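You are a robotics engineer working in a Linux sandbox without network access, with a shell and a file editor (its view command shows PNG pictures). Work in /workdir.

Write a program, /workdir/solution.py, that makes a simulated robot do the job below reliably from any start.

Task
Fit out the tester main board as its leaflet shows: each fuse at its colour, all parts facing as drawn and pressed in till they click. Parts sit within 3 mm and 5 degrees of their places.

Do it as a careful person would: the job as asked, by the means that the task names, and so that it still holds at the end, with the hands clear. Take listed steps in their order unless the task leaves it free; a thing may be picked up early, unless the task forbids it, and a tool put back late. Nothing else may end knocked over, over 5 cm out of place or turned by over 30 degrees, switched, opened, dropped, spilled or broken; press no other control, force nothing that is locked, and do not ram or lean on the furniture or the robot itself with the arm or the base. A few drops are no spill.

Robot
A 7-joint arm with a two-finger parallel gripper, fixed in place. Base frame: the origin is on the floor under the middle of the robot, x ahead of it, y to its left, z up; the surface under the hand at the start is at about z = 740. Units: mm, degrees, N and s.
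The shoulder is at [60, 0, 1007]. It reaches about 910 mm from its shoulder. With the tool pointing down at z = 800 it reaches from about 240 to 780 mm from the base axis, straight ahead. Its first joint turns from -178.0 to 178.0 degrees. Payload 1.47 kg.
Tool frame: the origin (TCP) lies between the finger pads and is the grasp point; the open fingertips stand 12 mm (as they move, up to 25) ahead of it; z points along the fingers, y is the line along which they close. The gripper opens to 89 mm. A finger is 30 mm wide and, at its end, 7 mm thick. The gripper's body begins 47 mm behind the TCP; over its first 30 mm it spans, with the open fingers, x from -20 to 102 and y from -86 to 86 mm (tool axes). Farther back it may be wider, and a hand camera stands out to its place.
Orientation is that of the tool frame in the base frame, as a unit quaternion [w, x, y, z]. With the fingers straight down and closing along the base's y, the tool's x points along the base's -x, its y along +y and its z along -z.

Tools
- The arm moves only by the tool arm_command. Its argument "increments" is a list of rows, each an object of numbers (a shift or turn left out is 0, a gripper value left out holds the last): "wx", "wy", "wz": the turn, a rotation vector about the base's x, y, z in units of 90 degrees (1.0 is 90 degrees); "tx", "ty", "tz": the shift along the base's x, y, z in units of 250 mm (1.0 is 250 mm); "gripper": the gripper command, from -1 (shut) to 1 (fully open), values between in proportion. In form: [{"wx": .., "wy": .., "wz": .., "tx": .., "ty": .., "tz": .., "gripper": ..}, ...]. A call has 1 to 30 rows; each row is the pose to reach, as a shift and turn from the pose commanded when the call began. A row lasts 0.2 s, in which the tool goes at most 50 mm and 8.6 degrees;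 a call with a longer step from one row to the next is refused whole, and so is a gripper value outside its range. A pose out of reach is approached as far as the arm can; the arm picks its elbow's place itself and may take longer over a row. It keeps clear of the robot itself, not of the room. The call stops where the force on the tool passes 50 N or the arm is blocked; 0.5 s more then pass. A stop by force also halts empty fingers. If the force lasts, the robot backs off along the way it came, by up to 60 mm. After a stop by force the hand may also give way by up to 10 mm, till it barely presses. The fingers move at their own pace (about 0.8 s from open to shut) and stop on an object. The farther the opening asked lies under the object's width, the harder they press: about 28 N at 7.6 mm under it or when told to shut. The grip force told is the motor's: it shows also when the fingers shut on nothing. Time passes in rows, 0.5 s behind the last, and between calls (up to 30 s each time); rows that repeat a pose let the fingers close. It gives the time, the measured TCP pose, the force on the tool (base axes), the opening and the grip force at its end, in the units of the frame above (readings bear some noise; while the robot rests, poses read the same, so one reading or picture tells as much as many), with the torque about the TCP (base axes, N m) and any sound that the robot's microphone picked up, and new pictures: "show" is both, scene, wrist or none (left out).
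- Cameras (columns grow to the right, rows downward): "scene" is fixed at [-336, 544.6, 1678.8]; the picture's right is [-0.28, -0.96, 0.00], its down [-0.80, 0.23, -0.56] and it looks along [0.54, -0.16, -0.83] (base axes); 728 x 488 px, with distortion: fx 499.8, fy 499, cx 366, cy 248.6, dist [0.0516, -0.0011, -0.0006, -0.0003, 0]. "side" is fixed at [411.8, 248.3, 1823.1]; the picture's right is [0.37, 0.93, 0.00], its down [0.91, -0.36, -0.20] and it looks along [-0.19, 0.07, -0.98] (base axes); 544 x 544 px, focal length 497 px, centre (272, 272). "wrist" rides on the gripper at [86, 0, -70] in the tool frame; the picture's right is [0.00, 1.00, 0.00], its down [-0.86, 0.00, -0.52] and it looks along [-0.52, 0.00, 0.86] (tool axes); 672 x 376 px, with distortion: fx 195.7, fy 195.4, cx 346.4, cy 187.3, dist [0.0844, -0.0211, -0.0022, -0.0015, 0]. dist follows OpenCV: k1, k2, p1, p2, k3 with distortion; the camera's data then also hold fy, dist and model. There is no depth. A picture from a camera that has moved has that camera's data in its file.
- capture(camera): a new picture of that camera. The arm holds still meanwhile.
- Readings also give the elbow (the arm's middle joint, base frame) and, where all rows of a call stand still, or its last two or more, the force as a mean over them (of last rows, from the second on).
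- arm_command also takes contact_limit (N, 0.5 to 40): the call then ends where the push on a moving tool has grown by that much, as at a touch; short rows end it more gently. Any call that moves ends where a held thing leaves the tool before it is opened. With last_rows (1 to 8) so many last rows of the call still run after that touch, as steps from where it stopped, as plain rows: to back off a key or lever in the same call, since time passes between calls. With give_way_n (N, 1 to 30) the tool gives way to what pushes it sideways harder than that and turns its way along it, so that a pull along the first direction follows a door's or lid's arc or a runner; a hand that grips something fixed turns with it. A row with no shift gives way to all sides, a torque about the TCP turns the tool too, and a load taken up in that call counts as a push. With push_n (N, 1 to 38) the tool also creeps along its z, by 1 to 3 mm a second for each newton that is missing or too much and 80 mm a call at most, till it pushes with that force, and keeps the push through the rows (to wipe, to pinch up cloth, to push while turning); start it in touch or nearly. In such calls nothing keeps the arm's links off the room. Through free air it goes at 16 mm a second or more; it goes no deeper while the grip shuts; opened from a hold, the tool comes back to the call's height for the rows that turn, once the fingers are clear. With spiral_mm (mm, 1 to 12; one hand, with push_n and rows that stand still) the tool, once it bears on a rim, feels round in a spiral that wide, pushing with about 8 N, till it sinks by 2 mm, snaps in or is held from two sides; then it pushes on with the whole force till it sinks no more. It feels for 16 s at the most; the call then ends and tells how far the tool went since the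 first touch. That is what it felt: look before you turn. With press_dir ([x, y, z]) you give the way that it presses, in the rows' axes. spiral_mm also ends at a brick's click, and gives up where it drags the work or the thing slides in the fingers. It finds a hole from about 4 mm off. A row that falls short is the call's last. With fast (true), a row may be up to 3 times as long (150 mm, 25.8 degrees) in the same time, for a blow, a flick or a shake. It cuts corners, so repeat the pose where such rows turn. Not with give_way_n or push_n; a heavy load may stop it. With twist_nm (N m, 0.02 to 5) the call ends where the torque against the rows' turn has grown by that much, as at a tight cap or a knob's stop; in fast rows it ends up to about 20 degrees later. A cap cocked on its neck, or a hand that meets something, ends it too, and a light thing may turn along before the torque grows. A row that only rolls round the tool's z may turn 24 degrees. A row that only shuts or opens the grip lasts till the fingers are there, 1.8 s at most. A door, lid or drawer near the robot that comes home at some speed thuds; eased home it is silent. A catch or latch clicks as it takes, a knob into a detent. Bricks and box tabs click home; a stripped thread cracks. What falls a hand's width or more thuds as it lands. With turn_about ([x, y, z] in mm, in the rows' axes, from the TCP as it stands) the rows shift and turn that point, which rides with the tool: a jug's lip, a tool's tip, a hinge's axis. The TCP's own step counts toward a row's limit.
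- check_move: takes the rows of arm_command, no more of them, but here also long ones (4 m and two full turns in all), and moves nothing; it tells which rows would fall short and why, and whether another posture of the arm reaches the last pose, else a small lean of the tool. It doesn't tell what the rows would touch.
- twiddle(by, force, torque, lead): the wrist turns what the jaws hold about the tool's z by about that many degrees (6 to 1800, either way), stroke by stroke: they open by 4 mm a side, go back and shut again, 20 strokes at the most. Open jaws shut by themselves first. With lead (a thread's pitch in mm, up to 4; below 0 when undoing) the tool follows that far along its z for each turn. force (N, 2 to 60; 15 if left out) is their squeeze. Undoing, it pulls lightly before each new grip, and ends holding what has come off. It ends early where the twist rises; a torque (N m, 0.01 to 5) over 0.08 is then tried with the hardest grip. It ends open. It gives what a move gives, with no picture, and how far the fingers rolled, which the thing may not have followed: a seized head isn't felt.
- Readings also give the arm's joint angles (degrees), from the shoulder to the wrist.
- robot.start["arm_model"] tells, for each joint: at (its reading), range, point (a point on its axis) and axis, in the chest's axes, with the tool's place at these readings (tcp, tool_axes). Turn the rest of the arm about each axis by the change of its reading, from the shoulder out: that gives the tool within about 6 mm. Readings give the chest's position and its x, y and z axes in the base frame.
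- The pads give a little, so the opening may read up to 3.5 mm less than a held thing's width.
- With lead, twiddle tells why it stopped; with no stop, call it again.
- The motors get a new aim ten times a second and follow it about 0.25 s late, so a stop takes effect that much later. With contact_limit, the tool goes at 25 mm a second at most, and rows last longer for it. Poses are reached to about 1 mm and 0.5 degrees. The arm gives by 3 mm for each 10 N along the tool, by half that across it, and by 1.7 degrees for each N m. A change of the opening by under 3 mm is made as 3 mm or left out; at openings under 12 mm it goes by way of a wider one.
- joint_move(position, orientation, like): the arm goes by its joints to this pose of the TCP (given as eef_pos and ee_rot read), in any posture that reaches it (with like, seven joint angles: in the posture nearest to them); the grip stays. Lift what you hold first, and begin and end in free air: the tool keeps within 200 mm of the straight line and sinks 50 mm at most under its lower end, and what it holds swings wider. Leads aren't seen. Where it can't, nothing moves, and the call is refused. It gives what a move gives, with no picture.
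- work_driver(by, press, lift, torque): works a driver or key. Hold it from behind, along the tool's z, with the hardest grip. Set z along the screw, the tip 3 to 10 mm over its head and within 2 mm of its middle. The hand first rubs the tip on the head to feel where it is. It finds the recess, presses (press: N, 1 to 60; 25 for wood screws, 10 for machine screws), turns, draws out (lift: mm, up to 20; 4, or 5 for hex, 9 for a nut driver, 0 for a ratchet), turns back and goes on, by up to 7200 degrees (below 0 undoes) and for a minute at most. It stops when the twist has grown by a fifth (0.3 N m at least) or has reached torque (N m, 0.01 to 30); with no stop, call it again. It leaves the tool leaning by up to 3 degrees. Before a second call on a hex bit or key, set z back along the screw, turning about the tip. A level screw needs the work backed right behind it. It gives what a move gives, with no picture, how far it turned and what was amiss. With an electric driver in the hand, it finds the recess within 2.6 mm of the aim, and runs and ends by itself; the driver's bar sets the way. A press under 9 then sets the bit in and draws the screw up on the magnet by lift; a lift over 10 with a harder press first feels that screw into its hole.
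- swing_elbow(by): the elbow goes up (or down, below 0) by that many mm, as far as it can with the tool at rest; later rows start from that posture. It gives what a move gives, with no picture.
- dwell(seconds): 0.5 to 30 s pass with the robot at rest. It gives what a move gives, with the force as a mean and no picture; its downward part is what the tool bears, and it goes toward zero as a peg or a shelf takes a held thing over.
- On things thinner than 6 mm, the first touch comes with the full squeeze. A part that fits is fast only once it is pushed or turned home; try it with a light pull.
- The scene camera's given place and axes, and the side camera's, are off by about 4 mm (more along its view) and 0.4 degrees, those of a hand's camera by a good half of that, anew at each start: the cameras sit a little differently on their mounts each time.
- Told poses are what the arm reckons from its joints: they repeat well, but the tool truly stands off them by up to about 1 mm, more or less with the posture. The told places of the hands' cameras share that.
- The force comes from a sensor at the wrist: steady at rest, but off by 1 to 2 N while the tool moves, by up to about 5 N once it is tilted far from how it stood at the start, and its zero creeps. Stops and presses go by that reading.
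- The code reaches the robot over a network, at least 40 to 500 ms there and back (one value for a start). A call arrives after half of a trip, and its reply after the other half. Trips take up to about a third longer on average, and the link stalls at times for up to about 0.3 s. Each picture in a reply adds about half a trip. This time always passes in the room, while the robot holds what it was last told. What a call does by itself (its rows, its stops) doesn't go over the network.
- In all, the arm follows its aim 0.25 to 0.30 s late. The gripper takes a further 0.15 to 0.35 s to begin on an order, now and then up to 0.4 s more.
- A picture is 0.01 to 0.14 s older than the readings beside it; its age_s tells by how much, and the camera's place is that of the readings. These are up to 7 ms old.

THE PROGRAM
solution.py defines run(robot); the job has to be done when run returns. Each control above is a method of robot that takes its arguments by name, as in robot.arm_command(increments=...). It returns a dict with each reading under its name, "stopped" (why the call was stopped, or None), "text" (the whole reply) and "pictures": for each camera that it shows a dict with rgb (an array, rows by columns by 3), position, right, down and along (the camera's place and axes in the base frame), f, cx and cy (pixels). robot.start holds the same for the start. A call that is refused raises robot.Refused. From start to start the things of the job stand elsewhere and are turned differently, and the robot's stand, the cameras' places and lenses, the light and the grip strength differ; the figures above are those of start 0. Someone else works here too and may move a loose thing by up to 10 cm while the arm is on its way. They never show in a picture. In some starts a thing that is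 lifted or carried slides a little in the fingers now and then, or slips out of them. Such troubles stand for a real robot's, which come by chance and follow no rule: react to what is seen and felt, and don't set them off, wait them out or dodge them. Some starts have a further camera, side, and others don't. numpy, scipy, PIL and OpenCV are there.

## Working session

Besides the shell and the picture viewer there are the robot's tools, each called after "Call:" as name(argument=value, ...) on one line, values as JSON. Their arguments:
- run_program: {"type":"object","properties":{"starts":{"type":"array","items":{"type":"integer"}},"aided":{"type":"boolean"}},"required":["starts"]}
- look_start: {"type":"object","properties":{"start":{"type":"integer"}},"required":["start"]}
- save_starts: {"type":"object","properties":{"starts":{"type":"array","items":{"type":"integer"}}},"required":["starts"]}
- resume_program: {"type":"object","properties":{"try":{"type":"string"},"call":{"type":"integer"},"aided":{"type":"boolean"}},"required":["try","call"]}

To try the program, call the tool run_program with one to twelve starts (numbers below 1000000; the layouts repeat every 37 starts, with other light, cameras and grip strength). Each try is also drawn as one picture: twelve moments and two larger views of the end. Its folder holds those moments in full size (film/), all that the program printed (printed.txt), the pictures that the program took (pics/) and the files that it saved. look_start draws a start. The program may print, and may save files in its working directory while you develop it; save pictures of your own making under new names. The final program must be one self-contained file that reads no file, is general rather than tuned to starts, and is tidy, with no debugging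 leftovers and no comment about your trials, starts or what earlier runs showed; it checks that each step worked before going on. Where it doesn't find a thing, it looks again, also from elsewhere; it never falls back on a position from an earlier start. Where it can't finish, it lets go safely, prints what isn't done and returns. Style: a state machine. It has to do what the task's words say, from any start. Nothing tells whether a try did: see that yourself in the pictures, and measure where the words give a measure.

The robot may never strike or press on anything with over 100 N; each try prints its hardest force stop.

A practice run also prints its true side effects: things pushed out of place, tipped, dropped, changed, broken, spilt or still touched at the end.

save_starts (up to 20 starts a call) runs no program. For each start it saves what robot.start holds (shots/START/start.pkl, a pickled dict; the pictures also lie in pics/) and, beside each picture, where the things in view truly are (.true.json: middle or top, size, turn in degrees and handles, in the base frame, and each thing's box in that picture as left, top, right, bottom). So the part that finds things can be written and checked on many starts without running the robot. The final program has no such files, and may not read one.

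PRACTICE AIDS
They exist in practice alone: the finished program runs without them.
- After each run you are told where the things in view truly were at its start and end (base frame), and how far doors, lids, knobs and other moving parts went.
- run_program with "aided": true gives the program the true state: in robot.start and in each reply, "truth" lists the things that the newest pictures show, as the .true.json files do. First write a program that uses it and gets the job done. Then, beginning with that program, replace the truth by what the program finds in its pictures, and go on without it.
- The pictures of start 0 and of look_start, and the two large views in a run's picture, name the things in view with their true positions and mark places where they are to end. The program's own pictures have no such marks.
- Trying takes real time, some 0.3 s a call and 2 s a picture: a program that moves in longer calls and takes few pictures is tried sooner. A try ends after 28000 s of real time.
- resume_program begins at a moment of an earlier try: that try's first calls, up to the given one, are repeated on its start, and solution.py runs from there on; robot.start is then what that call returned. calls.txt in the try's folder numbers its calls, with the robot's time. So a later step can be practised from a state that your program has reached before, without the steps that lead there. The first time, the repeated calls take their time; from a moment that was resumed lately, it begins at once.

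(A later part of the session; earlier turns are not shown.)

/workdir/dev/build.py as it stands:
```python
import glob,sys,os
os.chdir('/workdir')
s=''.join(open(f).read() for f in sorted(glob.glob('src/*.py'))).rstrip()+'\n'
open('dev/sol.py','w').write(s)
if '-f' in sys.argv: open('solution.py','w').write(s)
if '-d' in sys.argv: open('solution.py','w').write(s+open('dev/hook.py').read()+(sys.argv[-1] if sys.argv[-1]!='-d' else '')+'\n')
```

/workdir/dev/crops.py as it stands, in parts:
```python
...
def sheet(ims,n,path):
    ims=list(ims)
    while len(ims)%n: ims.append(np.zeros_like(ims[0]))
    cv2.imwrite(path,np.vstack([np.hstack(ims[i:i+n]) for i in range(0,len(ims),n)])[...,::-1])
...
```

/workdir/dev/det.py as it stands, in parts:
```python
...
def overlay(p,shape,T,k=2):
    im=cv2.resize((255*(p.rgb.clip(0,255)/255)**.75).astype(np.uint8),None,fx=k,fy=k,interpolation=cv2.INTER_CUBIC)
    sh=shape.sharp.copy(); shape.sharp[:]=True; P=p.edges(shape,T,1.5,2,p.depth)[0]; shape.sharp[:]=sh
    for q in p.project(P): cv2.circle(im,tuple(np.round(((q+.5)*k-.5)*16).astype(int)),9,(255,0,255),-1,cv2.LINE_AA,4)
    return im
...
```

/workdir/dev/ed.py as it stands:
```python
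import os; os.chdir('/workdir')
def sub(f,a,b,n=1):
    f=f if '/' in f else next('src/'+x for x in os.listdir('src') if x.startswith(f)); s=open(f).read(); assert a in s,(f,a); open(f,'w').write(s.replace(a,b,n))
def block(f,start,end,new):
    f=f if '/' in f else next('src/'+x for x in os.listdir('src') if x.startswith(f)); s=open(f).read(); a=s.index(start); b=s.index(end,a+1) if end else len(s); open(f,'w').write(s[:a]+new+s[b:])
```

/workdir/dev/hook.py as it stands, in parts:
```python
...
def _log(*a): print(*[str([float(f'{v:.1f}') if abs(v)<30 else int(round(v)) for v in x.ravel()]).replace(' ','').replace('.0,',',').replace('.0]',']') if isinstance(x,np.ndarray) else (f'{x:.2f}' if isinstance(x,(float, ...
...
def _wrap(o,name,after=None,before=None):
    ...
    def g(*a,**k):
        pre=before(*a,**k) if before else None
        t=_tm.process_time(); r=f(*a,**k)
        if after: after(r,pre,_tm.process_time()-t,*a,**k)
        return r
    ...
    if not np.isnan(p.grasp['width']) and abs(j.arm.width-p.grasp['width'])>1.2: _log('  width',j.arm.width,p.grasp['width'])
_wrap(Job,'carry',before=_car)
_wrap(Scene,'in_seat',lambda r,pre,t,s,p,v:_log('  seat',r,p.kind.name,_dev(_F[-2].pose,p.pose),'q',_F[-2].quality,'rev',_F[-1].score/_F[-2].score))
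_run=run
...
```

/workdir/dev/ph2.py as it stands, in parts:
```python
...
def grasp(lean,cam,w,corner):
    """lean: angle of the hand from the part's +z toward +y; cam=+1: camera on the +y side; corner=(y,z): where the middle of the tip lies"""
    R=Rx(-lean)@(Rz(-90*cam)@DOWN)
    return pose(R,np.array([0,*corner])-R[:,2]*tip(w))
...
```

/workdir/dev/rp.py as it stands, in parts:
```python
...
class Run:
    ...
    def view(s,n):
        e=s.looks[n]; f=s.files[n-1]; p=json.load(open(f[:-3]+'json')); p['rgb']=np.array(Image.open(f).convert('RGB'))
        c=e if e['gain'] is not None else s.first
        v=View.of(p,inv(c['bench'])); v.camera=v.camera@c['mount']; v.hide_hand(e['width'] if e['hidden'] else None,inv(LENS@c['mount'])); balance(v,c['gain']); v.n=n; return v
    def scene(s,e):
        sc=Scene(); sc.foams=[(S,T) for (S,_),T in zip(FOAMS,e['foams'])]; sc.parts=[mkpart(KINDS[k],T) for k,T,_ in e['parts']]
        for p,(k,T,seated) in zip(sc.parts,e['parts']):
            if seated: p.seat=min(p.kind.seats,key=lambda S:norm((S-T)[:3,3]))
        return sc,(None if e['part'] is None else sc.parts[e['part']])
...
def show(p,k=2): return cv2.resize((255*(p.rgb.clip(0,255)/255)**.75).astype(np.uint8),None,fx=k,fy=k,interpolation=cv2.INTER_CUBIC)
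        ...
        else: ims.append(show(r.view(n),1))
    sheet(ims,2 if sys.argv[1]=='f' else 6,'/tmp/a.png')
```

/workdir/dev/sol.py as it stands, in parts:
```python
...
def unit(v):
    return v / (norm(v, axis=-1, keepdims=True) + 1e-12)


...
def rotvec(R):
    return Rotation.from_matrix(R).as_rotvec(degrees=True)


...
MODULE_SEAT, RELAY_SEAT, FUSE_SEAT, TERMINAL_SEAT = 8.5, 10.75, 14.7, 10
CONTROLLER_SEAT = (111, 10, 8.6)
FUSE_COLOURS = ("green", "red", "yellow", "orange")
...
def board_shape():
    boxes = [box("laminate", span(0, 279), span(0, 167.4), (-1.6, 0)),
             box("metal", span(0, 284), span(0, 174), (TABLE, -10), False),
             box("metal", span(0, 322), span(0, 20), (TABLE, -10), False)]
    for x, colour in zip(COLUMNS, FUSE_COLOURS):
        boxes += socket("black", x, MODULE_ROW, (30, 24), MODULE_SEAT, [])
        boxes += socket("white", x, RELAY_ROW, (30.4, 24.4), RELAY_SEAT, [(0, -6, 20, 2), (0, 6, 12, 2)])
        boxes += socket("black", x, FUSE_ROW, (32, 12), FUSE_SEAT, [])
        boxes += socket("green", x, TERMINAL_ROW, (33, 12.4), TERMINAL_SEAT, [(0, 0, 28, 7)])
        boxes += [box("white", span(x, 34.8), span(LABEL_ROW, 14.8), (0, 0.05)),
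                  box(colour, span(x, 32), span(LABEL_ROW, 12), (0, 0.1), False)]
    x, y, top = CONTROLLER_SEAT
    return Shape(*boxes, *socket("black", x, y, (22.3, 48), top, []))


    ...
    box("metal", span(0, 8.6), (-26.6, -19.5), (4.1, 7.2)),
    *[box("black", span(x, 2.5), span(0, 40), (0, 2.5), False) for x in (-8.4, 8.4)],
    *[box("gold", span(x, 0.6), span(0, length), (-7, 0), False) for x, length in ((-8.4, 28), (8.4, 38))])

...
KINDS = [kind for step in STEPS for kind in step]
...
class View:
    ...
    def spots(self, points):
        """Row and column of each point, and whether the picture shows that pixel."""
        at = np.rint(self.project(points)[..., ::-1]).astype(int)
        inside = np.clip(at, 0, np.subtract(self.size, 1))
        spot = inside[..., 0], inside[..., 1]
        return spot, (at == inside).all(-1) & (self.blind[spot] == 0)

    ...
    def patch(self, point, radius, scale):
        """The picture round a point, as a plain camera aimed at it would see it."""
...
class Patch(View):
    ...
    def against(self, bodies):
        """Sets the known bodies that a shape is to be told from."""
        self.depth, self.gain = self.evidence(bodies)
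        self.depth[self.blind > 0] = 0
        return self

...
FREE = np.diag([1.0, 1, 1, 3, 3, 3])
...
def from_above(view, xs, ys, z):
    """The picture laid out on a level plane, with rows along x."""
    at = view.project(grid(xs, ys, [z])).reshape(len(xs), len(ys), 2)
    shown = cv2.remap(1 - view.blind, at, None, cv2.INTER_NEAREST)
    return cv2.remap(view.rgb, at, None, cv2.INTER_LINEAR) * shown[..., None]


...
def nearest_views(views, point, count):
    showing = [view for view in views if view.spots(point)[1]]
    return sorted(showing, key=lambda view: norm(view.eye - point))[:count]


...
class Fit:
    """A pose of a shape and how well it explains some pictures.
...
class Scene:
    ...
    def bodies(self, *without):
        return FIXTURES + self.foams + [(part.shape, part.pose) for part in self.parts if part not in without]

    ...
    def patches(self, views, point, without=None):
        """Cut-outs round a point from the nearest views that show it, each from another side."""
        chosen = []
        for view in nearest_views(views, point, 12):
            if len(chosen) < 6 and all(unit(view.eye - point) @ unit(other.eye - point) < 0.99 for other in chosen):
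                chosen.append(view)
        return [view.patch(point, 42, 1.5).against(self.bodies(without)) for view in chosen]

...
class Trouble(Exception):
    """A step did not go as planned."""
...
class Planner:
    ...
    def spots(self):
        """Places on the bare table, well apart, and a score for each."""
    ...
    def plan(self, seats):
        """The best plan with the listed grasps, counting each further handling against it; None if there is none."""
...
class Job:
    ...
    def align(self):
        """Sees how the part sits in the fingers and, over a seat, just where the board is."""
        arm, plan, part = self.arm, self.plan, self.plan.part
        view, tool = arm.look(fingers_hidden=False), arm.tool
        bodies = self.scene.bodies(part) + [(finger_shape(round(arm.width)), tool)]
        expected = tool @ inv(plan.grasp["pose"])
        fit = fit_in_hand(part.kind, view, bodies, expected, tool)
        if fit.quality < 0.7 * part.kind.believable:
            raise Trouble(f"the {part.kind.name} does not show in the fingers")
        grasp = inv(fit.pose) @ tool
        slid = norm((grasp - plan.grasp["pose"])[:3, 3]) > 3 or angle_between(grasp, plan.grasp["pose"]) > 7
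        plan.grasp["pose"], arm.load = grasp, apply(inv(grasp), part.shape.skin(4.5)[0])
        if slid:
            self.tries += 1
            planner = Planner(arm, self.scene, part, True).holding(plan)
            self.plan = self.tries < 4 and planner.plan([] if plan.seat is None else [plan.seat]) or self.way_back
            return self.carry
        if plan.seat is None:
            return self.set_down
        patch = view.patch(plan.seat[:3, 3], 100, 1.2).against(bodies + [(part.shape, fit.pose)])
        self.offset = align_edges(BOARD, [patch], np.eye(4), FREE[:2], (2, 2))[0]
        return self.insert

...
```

```bash
cd /workdir && cat src/10_math.py src/20_shape.py src/24_relief.py src/32_bench.py | cut -c1-200
```

```text
"""Fits out the tester main board: load modules, relays, fuses, terminal blocks, controller.

Lengths are in mm, angles in degrees, poses are 4 x 4 matrices. Once the board is found, all is
reckoned in the bench frame: origin in the middle of the board's top face, x along its rows,
y toward the leaflet, z up. A part's frame has the same axes when the part is seated; its
origin is in the middle of the face that then rests on the socket.
"""
import itertools
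from functools import cached_property, lru_cache

import cv2
import numpy as np
from numpy.linalg import inv, norm
from scipy.spatial import ConvexHull
from scipy.spatial.transform import Rotation

X, Y, Z = np.eye(3)


# ---------------------------------------------------------------- geometry

def unit(v):
    return v / (norm(v, axis=-1, keepdims=True) + 1e-12)


def turn(w):
    """Rotation matrices of rotation vectors."""
    w = np.radians(np.asarray(w, float))
    a = norm(w, axis=-1)[..., None, None] + 1e-12
    k = np.cross(np.eye(3), w[..., None, :]) / a
    return np.eye(3) + np.sin(a) * k + (1 - np.cos(a)) * k @ k


def about(axis, angle):
    return turn(np.multiply.outer(angle, axis))


def swing(a, b):
    """The least rotation that takes direction a to direction b."""
    axis = np.cross(a, b)
    return about(unit(axis + 1e-9 * np.cross(a, (0.3, 0.5, 0.8))), np.degrees(np.arctan2(norm(axis), a @ b)))


def rotvec(R):
    return Rotation.from_matrix(R).as_rotvec(degrees=True)


def angle_between(A, B):
    """Angle between the orientations of poses."""
    trace = (A[..., :3, :3] * B[..., :3, :3]).sum((-1, -2))
    return np.degrees(np.arccos(np.clip((trace - 1) / 2, -1, 1)))


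def pose(R=np.eye(3), p=(0, 0, 0)):
    R, p = np.asarray(R, float), np.asarray(p, float)
    T = np.zeros(np.broadcast_shapes(R.shape[:-2], p.shape[:-1]) + (4, 4))
    T[..., :3, :3], T[..., :3, 3], T[..., 3, 3] = R, p, 1
    return T


def apply(T, points):
    return points @ T[..., :3, :3].swapaxes(-1, -2) + T[..., None, :3, 3]


def lifted(T, height):
    return pose(p=np.multiply.outer(height, Z)) @ T


def nudged(T, change, pivot=(0, 0, 0)):
    """Poses shifted by change[:3] and turned by change[3:] about their own point `pivot`."""
    change = np.asarray(change, float)
    R = turn(change[..., 3:]) @ T[..., :3, :3]
    return pose(R, T[..., :3, 3] + change[..., :3] + (T[..., :3, :3] - R) @ pivot)


def grid(*axes):
    return np.stack(np.meshgrid(*axes, indexing="ij"), -1).reshape(-1, len(axes)).astype(float)


# ---------------------------------------------------------------- shapes

def box(paint, x, y, z, sharp=True):
    """A painted box with the given spans; only a sharp one shows clean edges."""
    return (*sorted(x), *sorted(y), *sorted(z), PAINT[paint], sharp)


def span(middle, size):
    return middle - size / 2, middle + size / 2


def cut(low, high, origin, rays):
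    """Where rays enter boxes (infinite where they miss), and the axis of the face they enter by."""
    near, far, face = np.float32(0), np.float32(np.inf), 0
    for axis in range(3):
        rate = 1 / (rays[..., axis] + 1e-9)
        a, b = (low[..., axis] - origin[..., axis]) * rate, (high[..., axis] - origin[..., axis]) * rate
        enter = np.minimum(a, b)
        face = np.where(enter > near, axis, face)
        near, far = np.maximum(near, enter), np.minimum(far, np.maximum(a, b))
    return np.where(near < far, near, np.inf), face


class Shape:
    """A rigid thing made of boxes."""
    DIRECTIONS = unit(np.random.default_rng(0).normal(size=(300, 3)))

    def __init__(self, *boxes):
        boxes = np.array(boxes, float)
        self.low, self.high = boxes[:, 0:6:2], boxes[:, 1:6:2]
        self.paint, self.sharp = boxes[:, 6].astype(int), boxes[:, 7] > 0
        self.corners = self.low[:, None] + grid(*[(0, 1)] * 3) * (self.high - self.low)[:, None]
        self.bounds = np.array([self.low.min(0), self.high.max(0)])
        self.middle, self.size = self.bounds.mean(0), self.bounds[1] - self.bounds[0]
        self.typical_area = 0.45 * self.size @ np.roll(self.size, 1)
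        self.core = self.middle + grid(*[(-1, 0, 1)] * 3) * np.maximum(self.size / 2 - (4, 4, 10), 0)

    def lowest(self, poses):
        return (poses[..., 2, :3] @ self.corners.reshape(-1, 3).T).min(-1) + poses[..., 2, 3]

    @cached_property
    def rests(self):
        """The directions that point down in the ways that the shape can rest on a level top."""
        centre = np.average((self.low + self.high) / 2, 0, (self.high - self.low).prod(1))
        facets = np.unique(ConvexHull(self.corners.reshape(-1, 3) - centre).equations.round(3), axis=0)
        plumb_lines = unit(facets[:, None, :3] + 0.1 * self.DIRECTIONS)
        through = (plumb_lines @ facets[:, :3].T / -facets[:, 3]).argmax(2)
        return unit(facets[(through == np.arange(len(facets))[:, None]).all(1), :3])

    def cast(self, origin, rays):
        """Range, box and face axis of the first hit of each ray."""
        reach, face = cut(self.low, self.high, origin[..., None, :], rays[:, None])
        each, first = np.arange(len(rays)), reach.argmin(1)
        return reach[each, first], first, face[each, first]

    @lru_cache(None)
    def skin(self, step):
        """Points all over the outside, their normals scaled by their share of area, their paints."""
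        rows = []
        for low, high, paint in zip(self.low, self.high, self.paint):
            count = np.maximum(1, np.round((high - low) / step)).astype(int)
            cell = (high - low) / count
            for axis, side in itertools.product(range(3), (0, 1)):
                ticks = [low[a] + (np.arange(count[a]) + 0.5) * cell[a] for a in range(3)]
                ticks[axis] = [(low, high)[side][axis]]
                normal = np.eye(3)[axis] * (2 * side - 1) * cell.prod() / cell[axis]
                rows += [(*point, *normal, paint) for point in grid(*ticks) if norm(normal) > 0.9]
        rows = np.array(rows)
        probe = (rows[:, :3] + 0.01 * unit(rows[:, 3:6]))[:, None]
        rows = rows[~((probe > self.low) & (probe < self.high)).all(2).any(1)]
        return rows[:, :3], rows[:, 3:6], rows[:, 6].astype(int)

    @lru_cache(None)
    def exposure(self, step):
        """For each of DIRECTIONS, which points of the skin the shape itself leaves uncovered."""
        points, normals, _ = self.skin(step)
        normals = unit(normals)
        return np.array([np.isinf(self.cast(points + 0.01 * normals, direction + normals * np.maximum(
            0, 0.15 - normals @ direction)[:, None])[0]) for direction in self.DIRECTIONS], np.float32)

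    @lru_cache(None)
    def wire(self, step):
        """Points along the edges of all boxes, the edges' directions and the boxes' numbers."""
        rows = []
        for i, (low, high) in enumerate(zip(self.low, self.high)):
            for axis in np.flatnonzero(high - low > 2.5):
                ticks = [(a, b) if b - a > 0.3 else (max(a, b, key=abs),) for a, b in zip(low, high)]
                count = int((high - low)[axis] / step) + 2
                ticks[axis] = np.linspace(low[axis], high[axis], count + 1)[1:-1]
                rows += [(*point, *np.eye(3)[axis], i) for point in grid(*ticks)]
        rows = np.array(rows)
        return rows[:, :3], rows[:, 3:6], rows[:, 6].astype(int)



# ---------------------------------------------------------------- free space

class Relief:
    """Height maps of bodies, one for each of MARGINS by which the bodies are widened."""
    MARGINS, CORNER, SIZE = (1, 3, 6, 14), np.array([-560, -480]), np.array([1240, 800])
    TIGHT, SNUG, ROOMY, WIDE = range(4)

    def __init__(self, bodies):
        self.height = np.full((len(self.MARGINS), *self.SIZE), TABLE, np.float32)
        for shape, T in bodies:
            window, height = self.tile(shape, T.tobytes())
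            np.maximum(self.height[window], height, out=self.height[window])

    @classmethod
    @lru_cache(64)
    def tile(cls, shape, packed_pose):
        T = np.frombuffer(packed_pose).reshape(4, 4)
        corners = apply(T, shape.corners)[..., :2] - cls.CORNER
        first, last = (np.clip(ends, 0, cls.SIZE).astype(int) for ends in (corners.min(1) - 2, corners.max(1) + 2))
        start, stop = np.maximum(first.min(0) - 15, 0), np.minimum(last.max(0) + 15, cls.SIZE)
        height = np.full(stop - start, TABLE, np.float32)
        for low, high, a, b in zip(shape.low, shape.high, first, last):
            above = grid(np.arange(a[0], b[0]), np.arange(a[1], b[1]), [1000]) + [*cls.CORNER, 0]
            top = 1000 - cut(low - [0.3, 0.3, 0], high + [0.3, 0.3, 0], apply(inv(T), above), -T[2, :3])[0]
            window = height[a[0] - start[0]:b[0] - start[0], a[1] - start[1]:b[1] - start[1]]
            np.maximum(window, top.reshape(b - a), out=window)
        discs = [cv2.getStructuringElement(cv2.MORPH_ELLIPSE, (2 * r + 1,) * 2) for r in cls.MARGINS]
        return np.s_[:, start[0]:stop[0], start[1]:stop[1]], np.array([cv2.dilate(height, disc) for disc in discs])

    def gaps(self, poses, points, level):
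        """How far above the map each point is when it rides on each pose."""
        points = np.c_[points, np.ones(len(points))].T.astype(np.float32)
        x, y, z = np.moveaxis(poses[..., :3, :], -2, 0).astype(np.float32) @ points
        i, j = (np.clip(v + np.float32(0.5 - corner), 0, size - 1).astype(np.int32)
                for v, corner, size in zip((x, y), self.CORNER, self.SIZE))
        return z - self.height[level].take(i * self.SIZE[1] + j)

    def gap(self, poses, points, level):
        return self.gaps(poses, points, level).min(-1)


@lru_cache(None)
def ground():
    return Relief(FIXTURES)

# ---------------------------------------------------------------- finding the board

FREE = np.diag([1.0, 1, 1, 3, 3, 3])
LEVEL, SLIDE = FREE[[0, 1, 2, 5]], FREE[[0, 1, 5]]


def from_above(view, xs, ys, z):
    """The picture laid out on a level plane, with rows along x."""
    at = view.project(grid(xs, ys, [z])).reshape(len(xs), len(ys), 2)
    shown = cv2.remap(1 - view.blind, at, None, cv2.INTER_NEAREST)
    return cv2.remap(view.rgb, at, None, cv2.INTER_LINEAR) * shown[..., None]


def spot_board(views, height):
    """A rough pose of the green board between its pink foams, or None; views are in the base frame."""
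    ticks, near = np.arange(-960, 961, 8.0), np.arange(-320, 321, 8.0)
    green = pink = np.float32(0)
    for view in views:
        r, g, b = np.moveaxis(from_above(view, ticks, ticks, height) + 8, 2, 0)
        green = green + (g > 1.15 * np.maximum(r, b))
        pink = pink + ((r > 1.22 * g) & (b > 0.85 * g) & (r > 1.15 * b))
    best, found = 400, None
    for yaw in range(-180, 180, 3):
        R = about(Z, yaw)
        x, y = abs(grid(near, near) @ R[:2, :2]).T.reshape(2, len(near), -1)
        board = 1.5 * ((x < 140) & (y < 84)) - 0.5 * ((x < 165) & (y < 109))
        foams = 1.0 * ((abs(x - 238) < 52) & (y < 90)) - ((x < 175) & (y < 90))
        fits = [cv2.filter2D(np.minimum(seen, 2), -1, mask.astype(np.float32))
                for seen, mask in ((green, board), (pink, foams))]
        score = (fits[0] + fits[1]) * (np.minimum(*fits) > 100)
        score *= np.add.outer(ticks * R[0, 1], ticks * R[1, 1]) > 0
        i, j = np.unravel_index(score.argmax(), score.shape)
        if score[i, j] > best:
            best, found = score[i, j], pose(R, (ticks[i], ticks[j], height))
    return found


def table_colours(view):
    """The picture's colours at places where there is mostly bare table."""
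    points = grid(np.arange(-400, 400, 8), np.arange(-175, 220, 8), [TABLE])
    x, y = abs(points[:, 0]), points[:, 1]
    spot, shown = view.spots(points[(x > 335) | (y < -100) & (x < 185) | (y < -155) | (y > 125) & (x > 240)])
    return view.rgb[spot][shown]


def balance(view, gain):
    """Takes out the camera's colour cast with `gain`, then evens out the exposure."""
    colours = table_colours(view) * gain
    greys = colours[norm(tones(colours)[:, 1:], axis=1) < 0.1].mean(1)
    view.rgb *= gain * (np.clip(GREY / np.median(greys), 0.8, 1.25) if len(greys) > 60 else 1)


def climb(score, poses, moves, pivot, rounds, brood=16):
    """Improves each pose by ever smaller random mixes of some moves; gives poses and scores."""
    rng = np.random.default_rng(0)
    for i in range(rounds):
        mix = rng.normal(size=(len(poses), brood, len(moves))) * 0.75 ** i
        mix *= rng.random(mix.shape) < 0.6
        mix[:, 0] = 0
        tries = nudged(poses[:, None], mix @ moves, pivot)
        scores = score(tries.reshape(-1, 4, 4)).reshape(-1, brood)
        poses = tries[np.arange(len(tries)), scores.argmax(1)]
    return poses, scores.max(1)


def align_edges(shape, patches, T, moves, reaches):
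    """Moves a pose till the shape's edges lie on the pictures'; also gives the share that then do."""
    for reach in reaches:
        found = [patch.edges(shape, T, 1.5, reach, patch.depth) for patch in patches]
        points, slopes, misses, weights = map(np.concatenate, zip(*found))
        rows = twist_rows(points, slopes, apply(T, shape.middle[None])) @ moves.T
        mix = robust_solve(rows, misses, weights, reach / 3, np.full(len(moves), 3.0))
        T = nudged(T, mix @ moves, shape.middle)
    return T, weights @ np.exp(-(misses - rows @ mix) ** 2) / (len(weights) + 10)


def nearest_views(views, point, count):
    showing = [view for view in views if view.spots(point)[1]]
    return sorted(showing, key=lambda view: norm(view.eye - point))[:count]


def slide_to_fit(views, shape, T, spread):
    """Shifts and turns a large thing on the table until its colours and edges match."""
    patches = [view.patch(T[:3, 3], 0.75 * shape.size.max() + 30, 0.7).against([(BENCH, np.eye(4))])
               for view in nearest_views(views, T[:3, 3], 6)]
    poses, scores = climb(lambda poses: sum(patch.match(shape, poses, 7)[0] for patch in patches),
                          np.array([T] * 3), spread * SLIDE * [1, 1, 1, 1, 1, 0.1], shape.middle, 12, 24)
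    return align_edges(shape, patches, poses[scores.argmax()], SLIDE, (4, 3, 2))[0]


def calibrate(views, board):
    """Fits the board's pose and the camera's seat on the hand to the board's edges in many views."""
    views = [view for view in views if view.spots(board[:3, 3])[1]]
    told, mount = [view.camera for view in views], np.eye(4)
    errors = np.zeros((len(views), 6))
    for reach in (6, 5, 4, 3, 3, 2, 2):
        rows, misses, weights = [], [], []
        for i, view in enumerate(views):
            view.camera = nudged(told[i] @ mount, errors[i])
            points, slopes, miss, weight = view.edges(BOARD, board, 5, reach)
            row = np.zeros((len(points), 2 + len(views), 6))
            row[:, 0] = twist_rows(points, slopes, board[:3, 3])
            row[:, 1] = -twist_rows(view.local(points), slopes @ view.camera[:3, :3], 0)
            row[:, 2 + i] = -twist_rows(points, slopes, view.eye)
            rows.append(row.reshape(len(points), row.shape[1] * 6))
            misses.append(miss)
            weights.append(weight)
        rows, misses, weights = map(np.concatenate, (rows, misses, weights))
        prior = np.r_[0.01, 0.01, 0.01, 1e7, 1e7, 0.01, [0.01] * 6, [20, 20, 20, 300, 300, 300] * len(views)]
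        x = robust_solve(rows, misses, weights, reach / 4, prior, np.r_[[0] * 12, -errors.ravel()])
        board, mount = nudged(board, x[:6]), mount @ nudged(np.eye(4), x[6:12])
        errors += x[12:].reshape(-1, 6)
    for view, camera in zip(views, told):
        view.camera = camera
    return board, mount, weights @ (abs(misses) < 0.7) / weights.sum()
```

```bash
cd /workdir && for s in 1 2 10 13; do echo "== $s"; awk '/PLAN/{p=($0~/controller/)} p' runs/014_start$s/log.txt | cut -c1-190 | head -42; done
```

```text
== 1
[121s] PLAN controller [-25,-105,-5] up[-0.0,-0.0,1.0] x h8 +14 -8>-8 s2.0 IN 111 cpu1 q 2.54 l 1842
  confirm 24 True [-0.1,0.3,0] q [2.3,2.3] a 1138
  inhand 25 [-0.3,0.4,-0.3,0,0,0] c 1.81 e 0.50 a 977 w 24.10 [2.7,1.8,2.8]
  push False off [0.2,0.5] from [-0.1,0.1,8.7] to [0.4,0.5,6.7,-0.1,0.1,0.2] 3s [] : the force on the tool changed b
  SPIRAL False off [0.2,0.5] from [0.4,0.5,6.7] to [1.2,-1.7,1.9,0.8,-0.5,-0.4] 17s ['ch: [-1.0, -2.3, -4.9]'] 
  push True off [0.2,0.5] from [-0.1,-3.8,5.5] to [0.5,-3.5,1.7,5.9,-5.8,-90] 4s [] 
== 2
[131s] PLAN controller [-244,171,-5] up[0.0,-0.0,1.0] SKEW x h7 +8 -30>-30 s-11.5 park[220,-125]up[0,0,1] cpu2 q 3.04 l 1390
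  confirm 24 True [0.3,0.5,-0.6] q [2.4,2.4] a 1238
  !! stopped in row 1: the held thing left the tool; the commanded pose is now the measured one [] [-259,148,15.1] w 0.00 F [0.1,1.5,-0.1] [81,56,-4,70,-35,47,-90]
  TROUBLE the fingers missed the controller [-259,148,15.1] w 0.00 stopped in row 1: the held thing left the tool; the commanded pose is now the measured one [81,56,-4,70,-35,47,-90]
  EXAMINE [-259,148,0] [25, 26, 27] cpu2 dropped [('controller', [-239.0, 177.0, -5.0], np.float64(0.2))]
    new controller [-235,186,-4.5] [-0,0,1] q 2.25 l 1802
[170s] PLAN controller [-235,186,-5] up[-0.0,0.0,1.0] x h6 +4 -30>-30 s-3.7 IN 111 cpu0 q 2.25 l 1802
  confirm 28 True [0.2,0.4,-0] q [2.3,2.3] a 1196
  inhand 29 [0.4,0.3,0.4,0,0,0] c 1.00 e 0.46 a 500 w 25.90 [1.6,1.2,1.5]
  push False off [0.3,-0.2] from [-0,-1.1,8.5] to [1.8,-0.4,-1.7,0,-0.2,-0.3] 5s [] 
  push False off [0.3,-0.2] from [-0.4,23.7,11.9] to [-0.4,23.8,11.8,-24,23.3,-87] 4s [] : the force on the tool changed b
  EXAMINE [111,9.7,11.1] [30, 31, 32] cpu2 dropped []
    [3.1,-0.2,1.1,3.5,1.4,-3] controller [114,9.4,12.1] [-0,0.1,1] q 3.10 l 972
[232s] PLAN controller [114,9,12] up[-0.0,0.1,1.0] x h13 +14 4>0 s4.2 IN 111 cpu1
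  confirm 33 True [-1.4,0.1,2.8] q [3.3,3.4] a 1124
  EXAMINE [-355,-65,-3.2] [34, 35, 36] cpu0 dropped []
    [2,1.2,-1.4,3.1,-2.3,1.1] controller [-353,-64,-4.5] [0,-0,1] q 2.82 l 1961
[266s] PLAN controller [-353,-64,-5] up[0.0,-0.0,1.0] x h13 +14 0>0 s4.0 IN 111 cpu1
  confirm 37 True [0,0.2,-0.1] q [2.6,2.6] a 1172
  inhand 38 [-0,-0.3,-0,0,0,0] c 2.31 e 0.59 a 1008 w 24.00 [3.4,2,3.4]
  push False off [0,0.6] from [-0.4,-0,8.7] to [0.8,1.4,7.5,0.6,0.1,-0.2] 3s [] : the force on the tool changed b
  SPIRAL False off [0,0.6] from [0.8,1.4,7.5] to [1.7,-2,2,0.3,-0.1,-1.1] 17s ['ch: [-1.3, -2.9, -5.5]'] 
  push True off [0,0.6] from [-0.2,-2.9,9.3] to [-0,-2.9,6.3,0.2,-0.2,-90] 5s [] 
== 10
[49s] PLAN controller [-92,-134,-5] up[0.0,-0.0,1.0] x h10 +14 7>8 s2.4 IN 111 cpu7 q 3.12 l 2474
  confirm 20 True [-0.2,0.1,-0.2] q [2.6,2.6] a 1253
  inhand 21 [0.7,-0.1,0.7,0,0,0] c 1.93 e 0.54 a 1140 w 24.00 [3.1,1.8,3.1]
  push False off [0.4,0.2] from [-0.4,-0.3,9.7] to [0.7,0.7,7.2,-0,-0.1,0.1] 3s [] : the force on the tool changed b
  SPIRAL True off [0.4,0.2] from [0.7,0.7,7.2] to [1.2,-2,0.8,1.6,-1.6,1] 8s ['ch: [-1.5, -2.3, -6.3]', 'heard: snap']  it sank and bears again, or is h
== 13
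[202s] PLAN controller [-62,-108,-1] up[1.0,-0.0,-0.2] y h8 +14 -14>-14 s-6.5 park[-59,-123]up[1,0,0] cpu2 q 3.15 l 511
  confirm 29 True [-0.1,-0.2,-0.3] q [3.2,3.2] a 1204
  EXAMINE [-60,-125,-0.9] [30, 31, 32] cpu1 dropped []
    [1.3,-0.2,0.9,0.2,-0.1,0.3] controller [-59,-125,0] [1,0,-0.2] q 2.89 l 535
[241s] PLAN controller [-59,-125,0] up[1.0,0.0,-0.2] y h8 +14 -21>-21 s-7.9 park[-59,-128]up[1,0,0] cpu2
  confirm 33 True [-0.3,0.5,-0.3] q [3.5,3.5] a 1362
  EXAMINE [-60,-130,-0.9] [34, 35, 36] cpu2 dropped []
    [-0.7,0.6,-0.1,-0.2,0.2,0.4] controller [-61,-129,-0.9] [1,-0,-0.2] q 2.71 l 872
[283s] PLAN controller [-61,-129,-1] up[1.0,-0.0,-0.2] y h5 +14 -31>68 s-4.4 park[-60,-130]up[0,0,1] cpu1
  confirm 37 True [1,-0.1,-0.6] q [1.7,1.7] a 1346
  inhand 38 [-0.8,-0.6,-0.8,-0,-0,0] c -0.16 e 0.64 a 1017 w 36.00 [1.5,0.4,0.8,1.2]
[319s] PLAN controller [-60,-130,-5] up[0.0,0.0,1.0] x h13 +14 0>0 s1.7 IN 111 cpu1
  confirm 39 True [1.2,0.9,0.1] q [2.5,2.5] a 1168
  inhand 40 [-0.1,-0.6,-0.1,0,0,0] c 2.26 e 0.59 a 1011 w 24.00 [3.3,2.1,3.3]
  push False off [-0.4,0.8] from [-0.6,0.8,9.3] to [-0.2,2.1,6.4,0.1,-0,-0.3] 4s [] : the force on the tool changed b
  SPIRAL True off [-0.4,0.8] from [-0.2,2.1,6.4] to [1.6,-1.6,-0.4,0.1,0,0.6] 6s ['ch: [-3.9, -1.9, -7.1]', 'heard: snap']  it sank and bears again, or is h
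```

```bash
cd /workdir/dev && export OMP_NUM_THREADS=1 OPENBLAS_NUM_THREADS=1 && cat > c1.py <<'E'
from rp import *
dev=lambda A,B:np.r_[(A-B)[:3,3],rotvec(A[:3,:3]@B[:3,:3].T)]
K=KINDS[-1]; ims=[]
for d in sys.argv[1:]:
    r=Run(d)
    ns=[n for n,e in r.looks.items() if any(KINDS[k] is K and s for k,T,s in e['parts']) and e['hidden']]
    vs=[r.view(n) for n in ns]; e=r.looks[ns[-1]]; sc,_=r.scene(e); p=next(p for p in sc.parts if p.kind is K)
    ps=sc.patches(vs,p.middle,p)
    f=Fit(p.shape,ps,p.pose,FREE,(4,3,2,2))
    print(d,len(ps),dev(f.pose,p.pose).round(1),round(f.quality,2),[round(norm(v.eye-p.middle)) for v in nearest_views(vs,p.middle,6)])
    for v in nearest_views(vs,p.middle,2):
        q=v.patch(p.middle,40,3).against(sc.bodies(p)); ims+=[show(q,1),overlay(q,p.shape,p.pose,1)]
sheet(ims,4,'/tmp/a.png')
E
python3 c1.py 014_start1 014_start2 014_start10 014_start13 2>&1 | tail; ls -d ../runs/014_start1*
```

```text
014_start1 6 [ 1.7 -0.6  0.3  0.6  0.4  0.1] 3.73 [158, 166, 190, 198, 198, 210]
014_start2 6 [ 2.1 -0.4 -0.1  0.2  0.2 -0.8] 3.53 [198, 232, 234, 236, 242, 292]
014_start10 6 [ 1.8 -1.1  0.6  1.  -0.8  1.1] 3.87 [178, 179, 188, 195, 209, 220]
014_start13 3 [ 1.7 -0.3  0.2  0.6  0.7  1.2] 3.36 [190, 226, 287, 321, 326]
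../runs/014_start1
../runs/014_start10
../runs/014_start13
```

View /tmp/a.png

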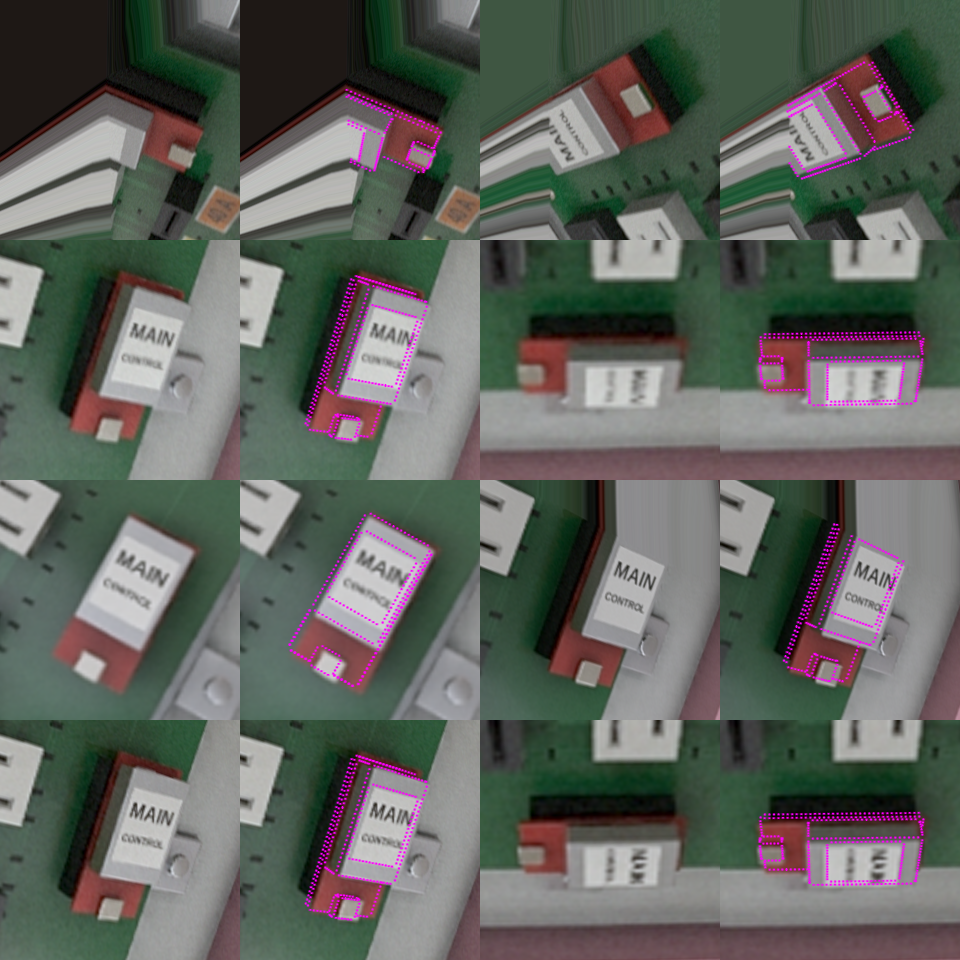

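```bash
cd /workdir/dev && export OMP_NUM_THREADS=1 OPENBLAS_NUM_THREADS=1 && cat > c2.py <<'E'
from rp import *
ims=[]
for d in sys.argv[1:]:
    r=Run(d)
    ns=[n for n,e in r.looks.items() if not any(KINDS[k] is KINDS[-1] and s for k,T,s in e['parts'])]
    vs=[r.view(n) for n in ns]; c=np.array([111,10,8.6])
    vs=sorted([v for v in vs if v.spots(c+[0,20,0])[1] and v.spots(c-[0,20,0])[1] and unit(v.eye-c)[2]>.75],key=lambda v:norm(v.eye-c))[:3]
    for v in vs:
        xs=np.arange(91,131,.2); ys=np.arange(45,-25,-.2)
        im=from_above(v,xs,ys,8.6).transpose(1,0,2); im=(255*(im.clip(0,120)/120)**.8).astype(np.uint8).copy()
        for x in (111-8.4,111,111+8.4): im[::6,int((x-91)*5)]=(255,0,255)
        for y in (10-24,10,34): im[int((45-y)*5),::6]=(255,0,255)
        cv2.putText(im,str((v.eye-c).round().astype(int).tolist()),(2,12),0,.4,(255,255,0)); ims.append(im)
sheet(ims,6,'/tmp/a.png')
E
python3 c2.py 012_start0 014_start2 014_start13 014_start10 2>&1 | tail
```

```text
(no output)
```

View /tmp/a.png

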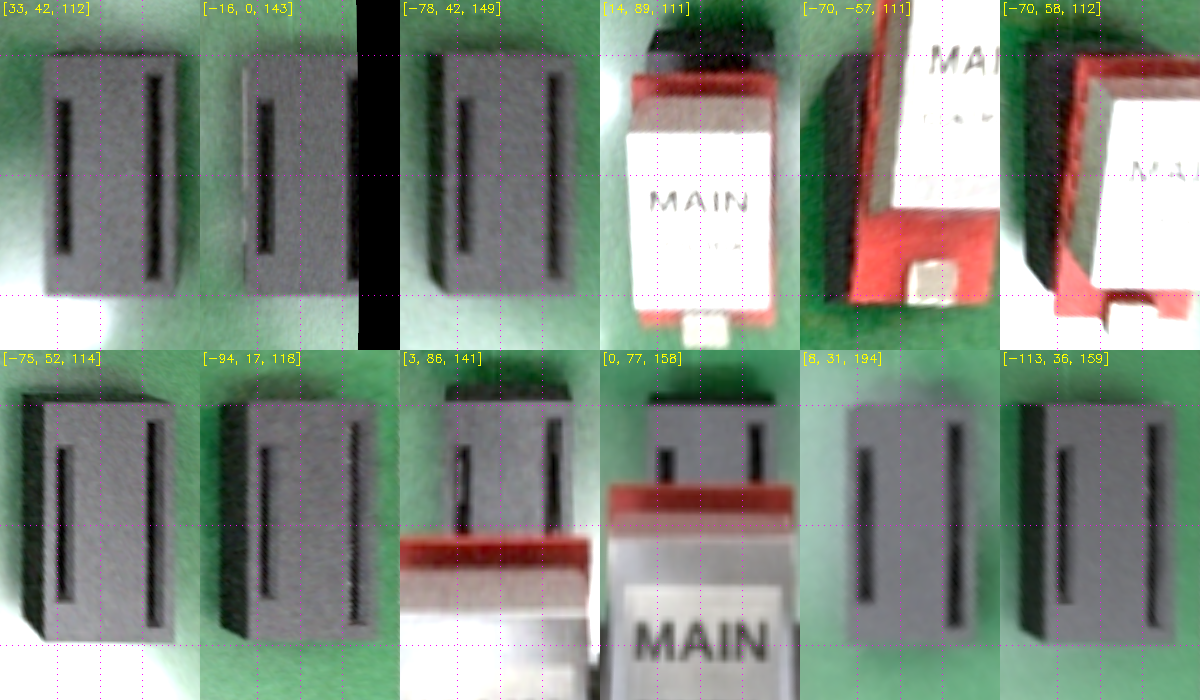

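```bash
cd /workdir/dev && export OMP_NUM_THREADS=1 OPENBLAS_NUM_THREADS=1 && head -c 600 ../runs/014_start13/calls.txt; grep -n "width" ../runs/01[234]*/log.txt | cut -c1-100 | head -30; python3 - <<'E'
from rp import *
import collections
for d in ['012_start0','014_start1','014_start2','014_start10','014_start13']:
    r=Run(d); out=[]
    for e in r.E:
        if e['tag']=='inhand':
            k=KINDS[e['parts'][e['part']][0]]; g=e['grasp']
            out.append(f"{k.name[-6:]}:{'xyz'[abs(g['pose'][:3,1]).argmax()]}{g['hold']:.0f}:{e['width']-g['width']:.1f}")
    print(d,' '.join(out))
E
```

```text
1 2.1 s arm_command
2 5.3 s joint_move
3 5.8 s capture
4 7.7 s joint_move
5 8.2 s capture
6 10.0 s joint_move
7 12.5 s joint_move
8 15.2 s joint_move
9 16.5 s joint_move
10 17.0 s capture
11 19.4 s joint_move
12 19.8 s capture
13 22.6 s joint_move
14 23.0 s capture
15 26.4 s joint_move
16 26.8 s capture
17 28.8 s joint_move
18 29.3 s capture
19 31.6 s joint_move
20 32.1 s capture
21 34.5 s joint_move
22 35.0 s capture
23 37.1 s joint_move
24 37.5 s capture
25 39.9 s joint_move
26 40.4 s capture
27 43.1 s joint_move
28 43.6 s capture
29 46.7 s joint_move
30 47.1 s capture
31 49.7 s joint_move
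3012_start0 relay:x15:0.1 module:x15:0.0 module:x14:0.0 module:x11:0.0 module:x10:0.0 module:x15:0.0 relay:x16:0.5 relay:x16:0.5 relay:x18:0.5 relay:x18:0.5 relay:x18:0.5 relay:x18:0.5 relay:x16:0.5 relay:x16:0.5 relay:x16:0.5 relay:x18:0.5 relay:y19:0.1 relay:y17:0.5 relay:y17:0.5 relay:x9:0.1 relay:x17:0.1 relay:x17:0.1 relay:x17:0.1 relay:x18:1.1 relay:x18:0.5 relay:x18:0.5 relay:x18:0.5 relay:x18:0.5 d fuse:x12:0.1 w fuse:x6:0.1 n fuse:x11:0.1 n fuse:x7:0.1 n fuse:x7:0.1 n fuse:x7:0.1 n fuse:x7:0.1 e fuse:x5:0.1 e fuse:x6:0.1  block:x12:0.3  block:x12:0.3  block:x12:0.3  block:x12:0.6  block:x12:0.3  block:x12:0.3  block:x12:0.3  block:x12:0.3  block:x12:0.3
014_start1  block:x15:0.1  block:x14:0.5 roller:x8:0.5  block:x16:0.1  block:x11:0.1  block:x11:0.5  block:x16:0.1  block:x9:0.1  block:x10:0.1  block:y18:0.8
014_start2 module:x15:0.0 module:x15:0.0 roller:x6:-0.1 roller:x13:0.4  block:x8:0.2  block:x10:0.7  block:x15:0.7  block:x10:0.2  block:x14:0.7  block:x9:0.2
014_start10 roller:x10:0.4  block:x9:0.2  block:x9:0.7  block:x10:0.2 relay:z10:0.5  block:z13:0.3  block:x10:0.2  block:z10:0.3  block:x15:0.2  block:x10:0.2
014_start13 relay:x18:0.6  block:x13:0.1 relay:x17:0.6 roller:y5:0.3 roller:x13:0.4  block:x11:0.1  block:x10:0.6  block:x11:0.1  block:z11:0.2  block:x9:0.1
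```

```bash
cd /workdir/dev && python3 - <<'E'
from ed import *
sub('22',"CONTROLLER_SEAT = (111, 10, 8.6)","CONTROLLER_SEAT = (113, 9.8, 8.6)")
sub('22','(22.3, 48), top','(26, 48), top')
sub('22','for x in (-8.4, 8.4)]','for x in (-9, 9)]')
sub('22','((-8.4, 28), (8.4, 38))','((-9, 29), (9, 39))')
sub('60','''        if fit.quality < 0.7 * part.kind.believable:
            raise Trouble(f"the {part.kind.name} does not show in the fingers")
''','''        if fit.quality < 0.6 * part.kind.believable:
            if plan.seat is not None:
                raise Trouble(f"the {part.kind.name} does not show in the fingers")
            self.suspects.append(plan.goal[:3, 3])
            return self.set_down
''')
sub('dev/hook.py',"_wrap(Job,'carry',before=_car)","""_wrap(Job,'carry',before=_car)
_wrap(Job,'pick',lambda r,pre,t,j:(abs(j.arm.width-pre)>1.5) and _log('  WIDTH',j.arm.width,pre),lambda j:float(j.plan.grasp['width']))""")
E
cd .. && python3 dev/build.py -d
```

```text
(no output)
```

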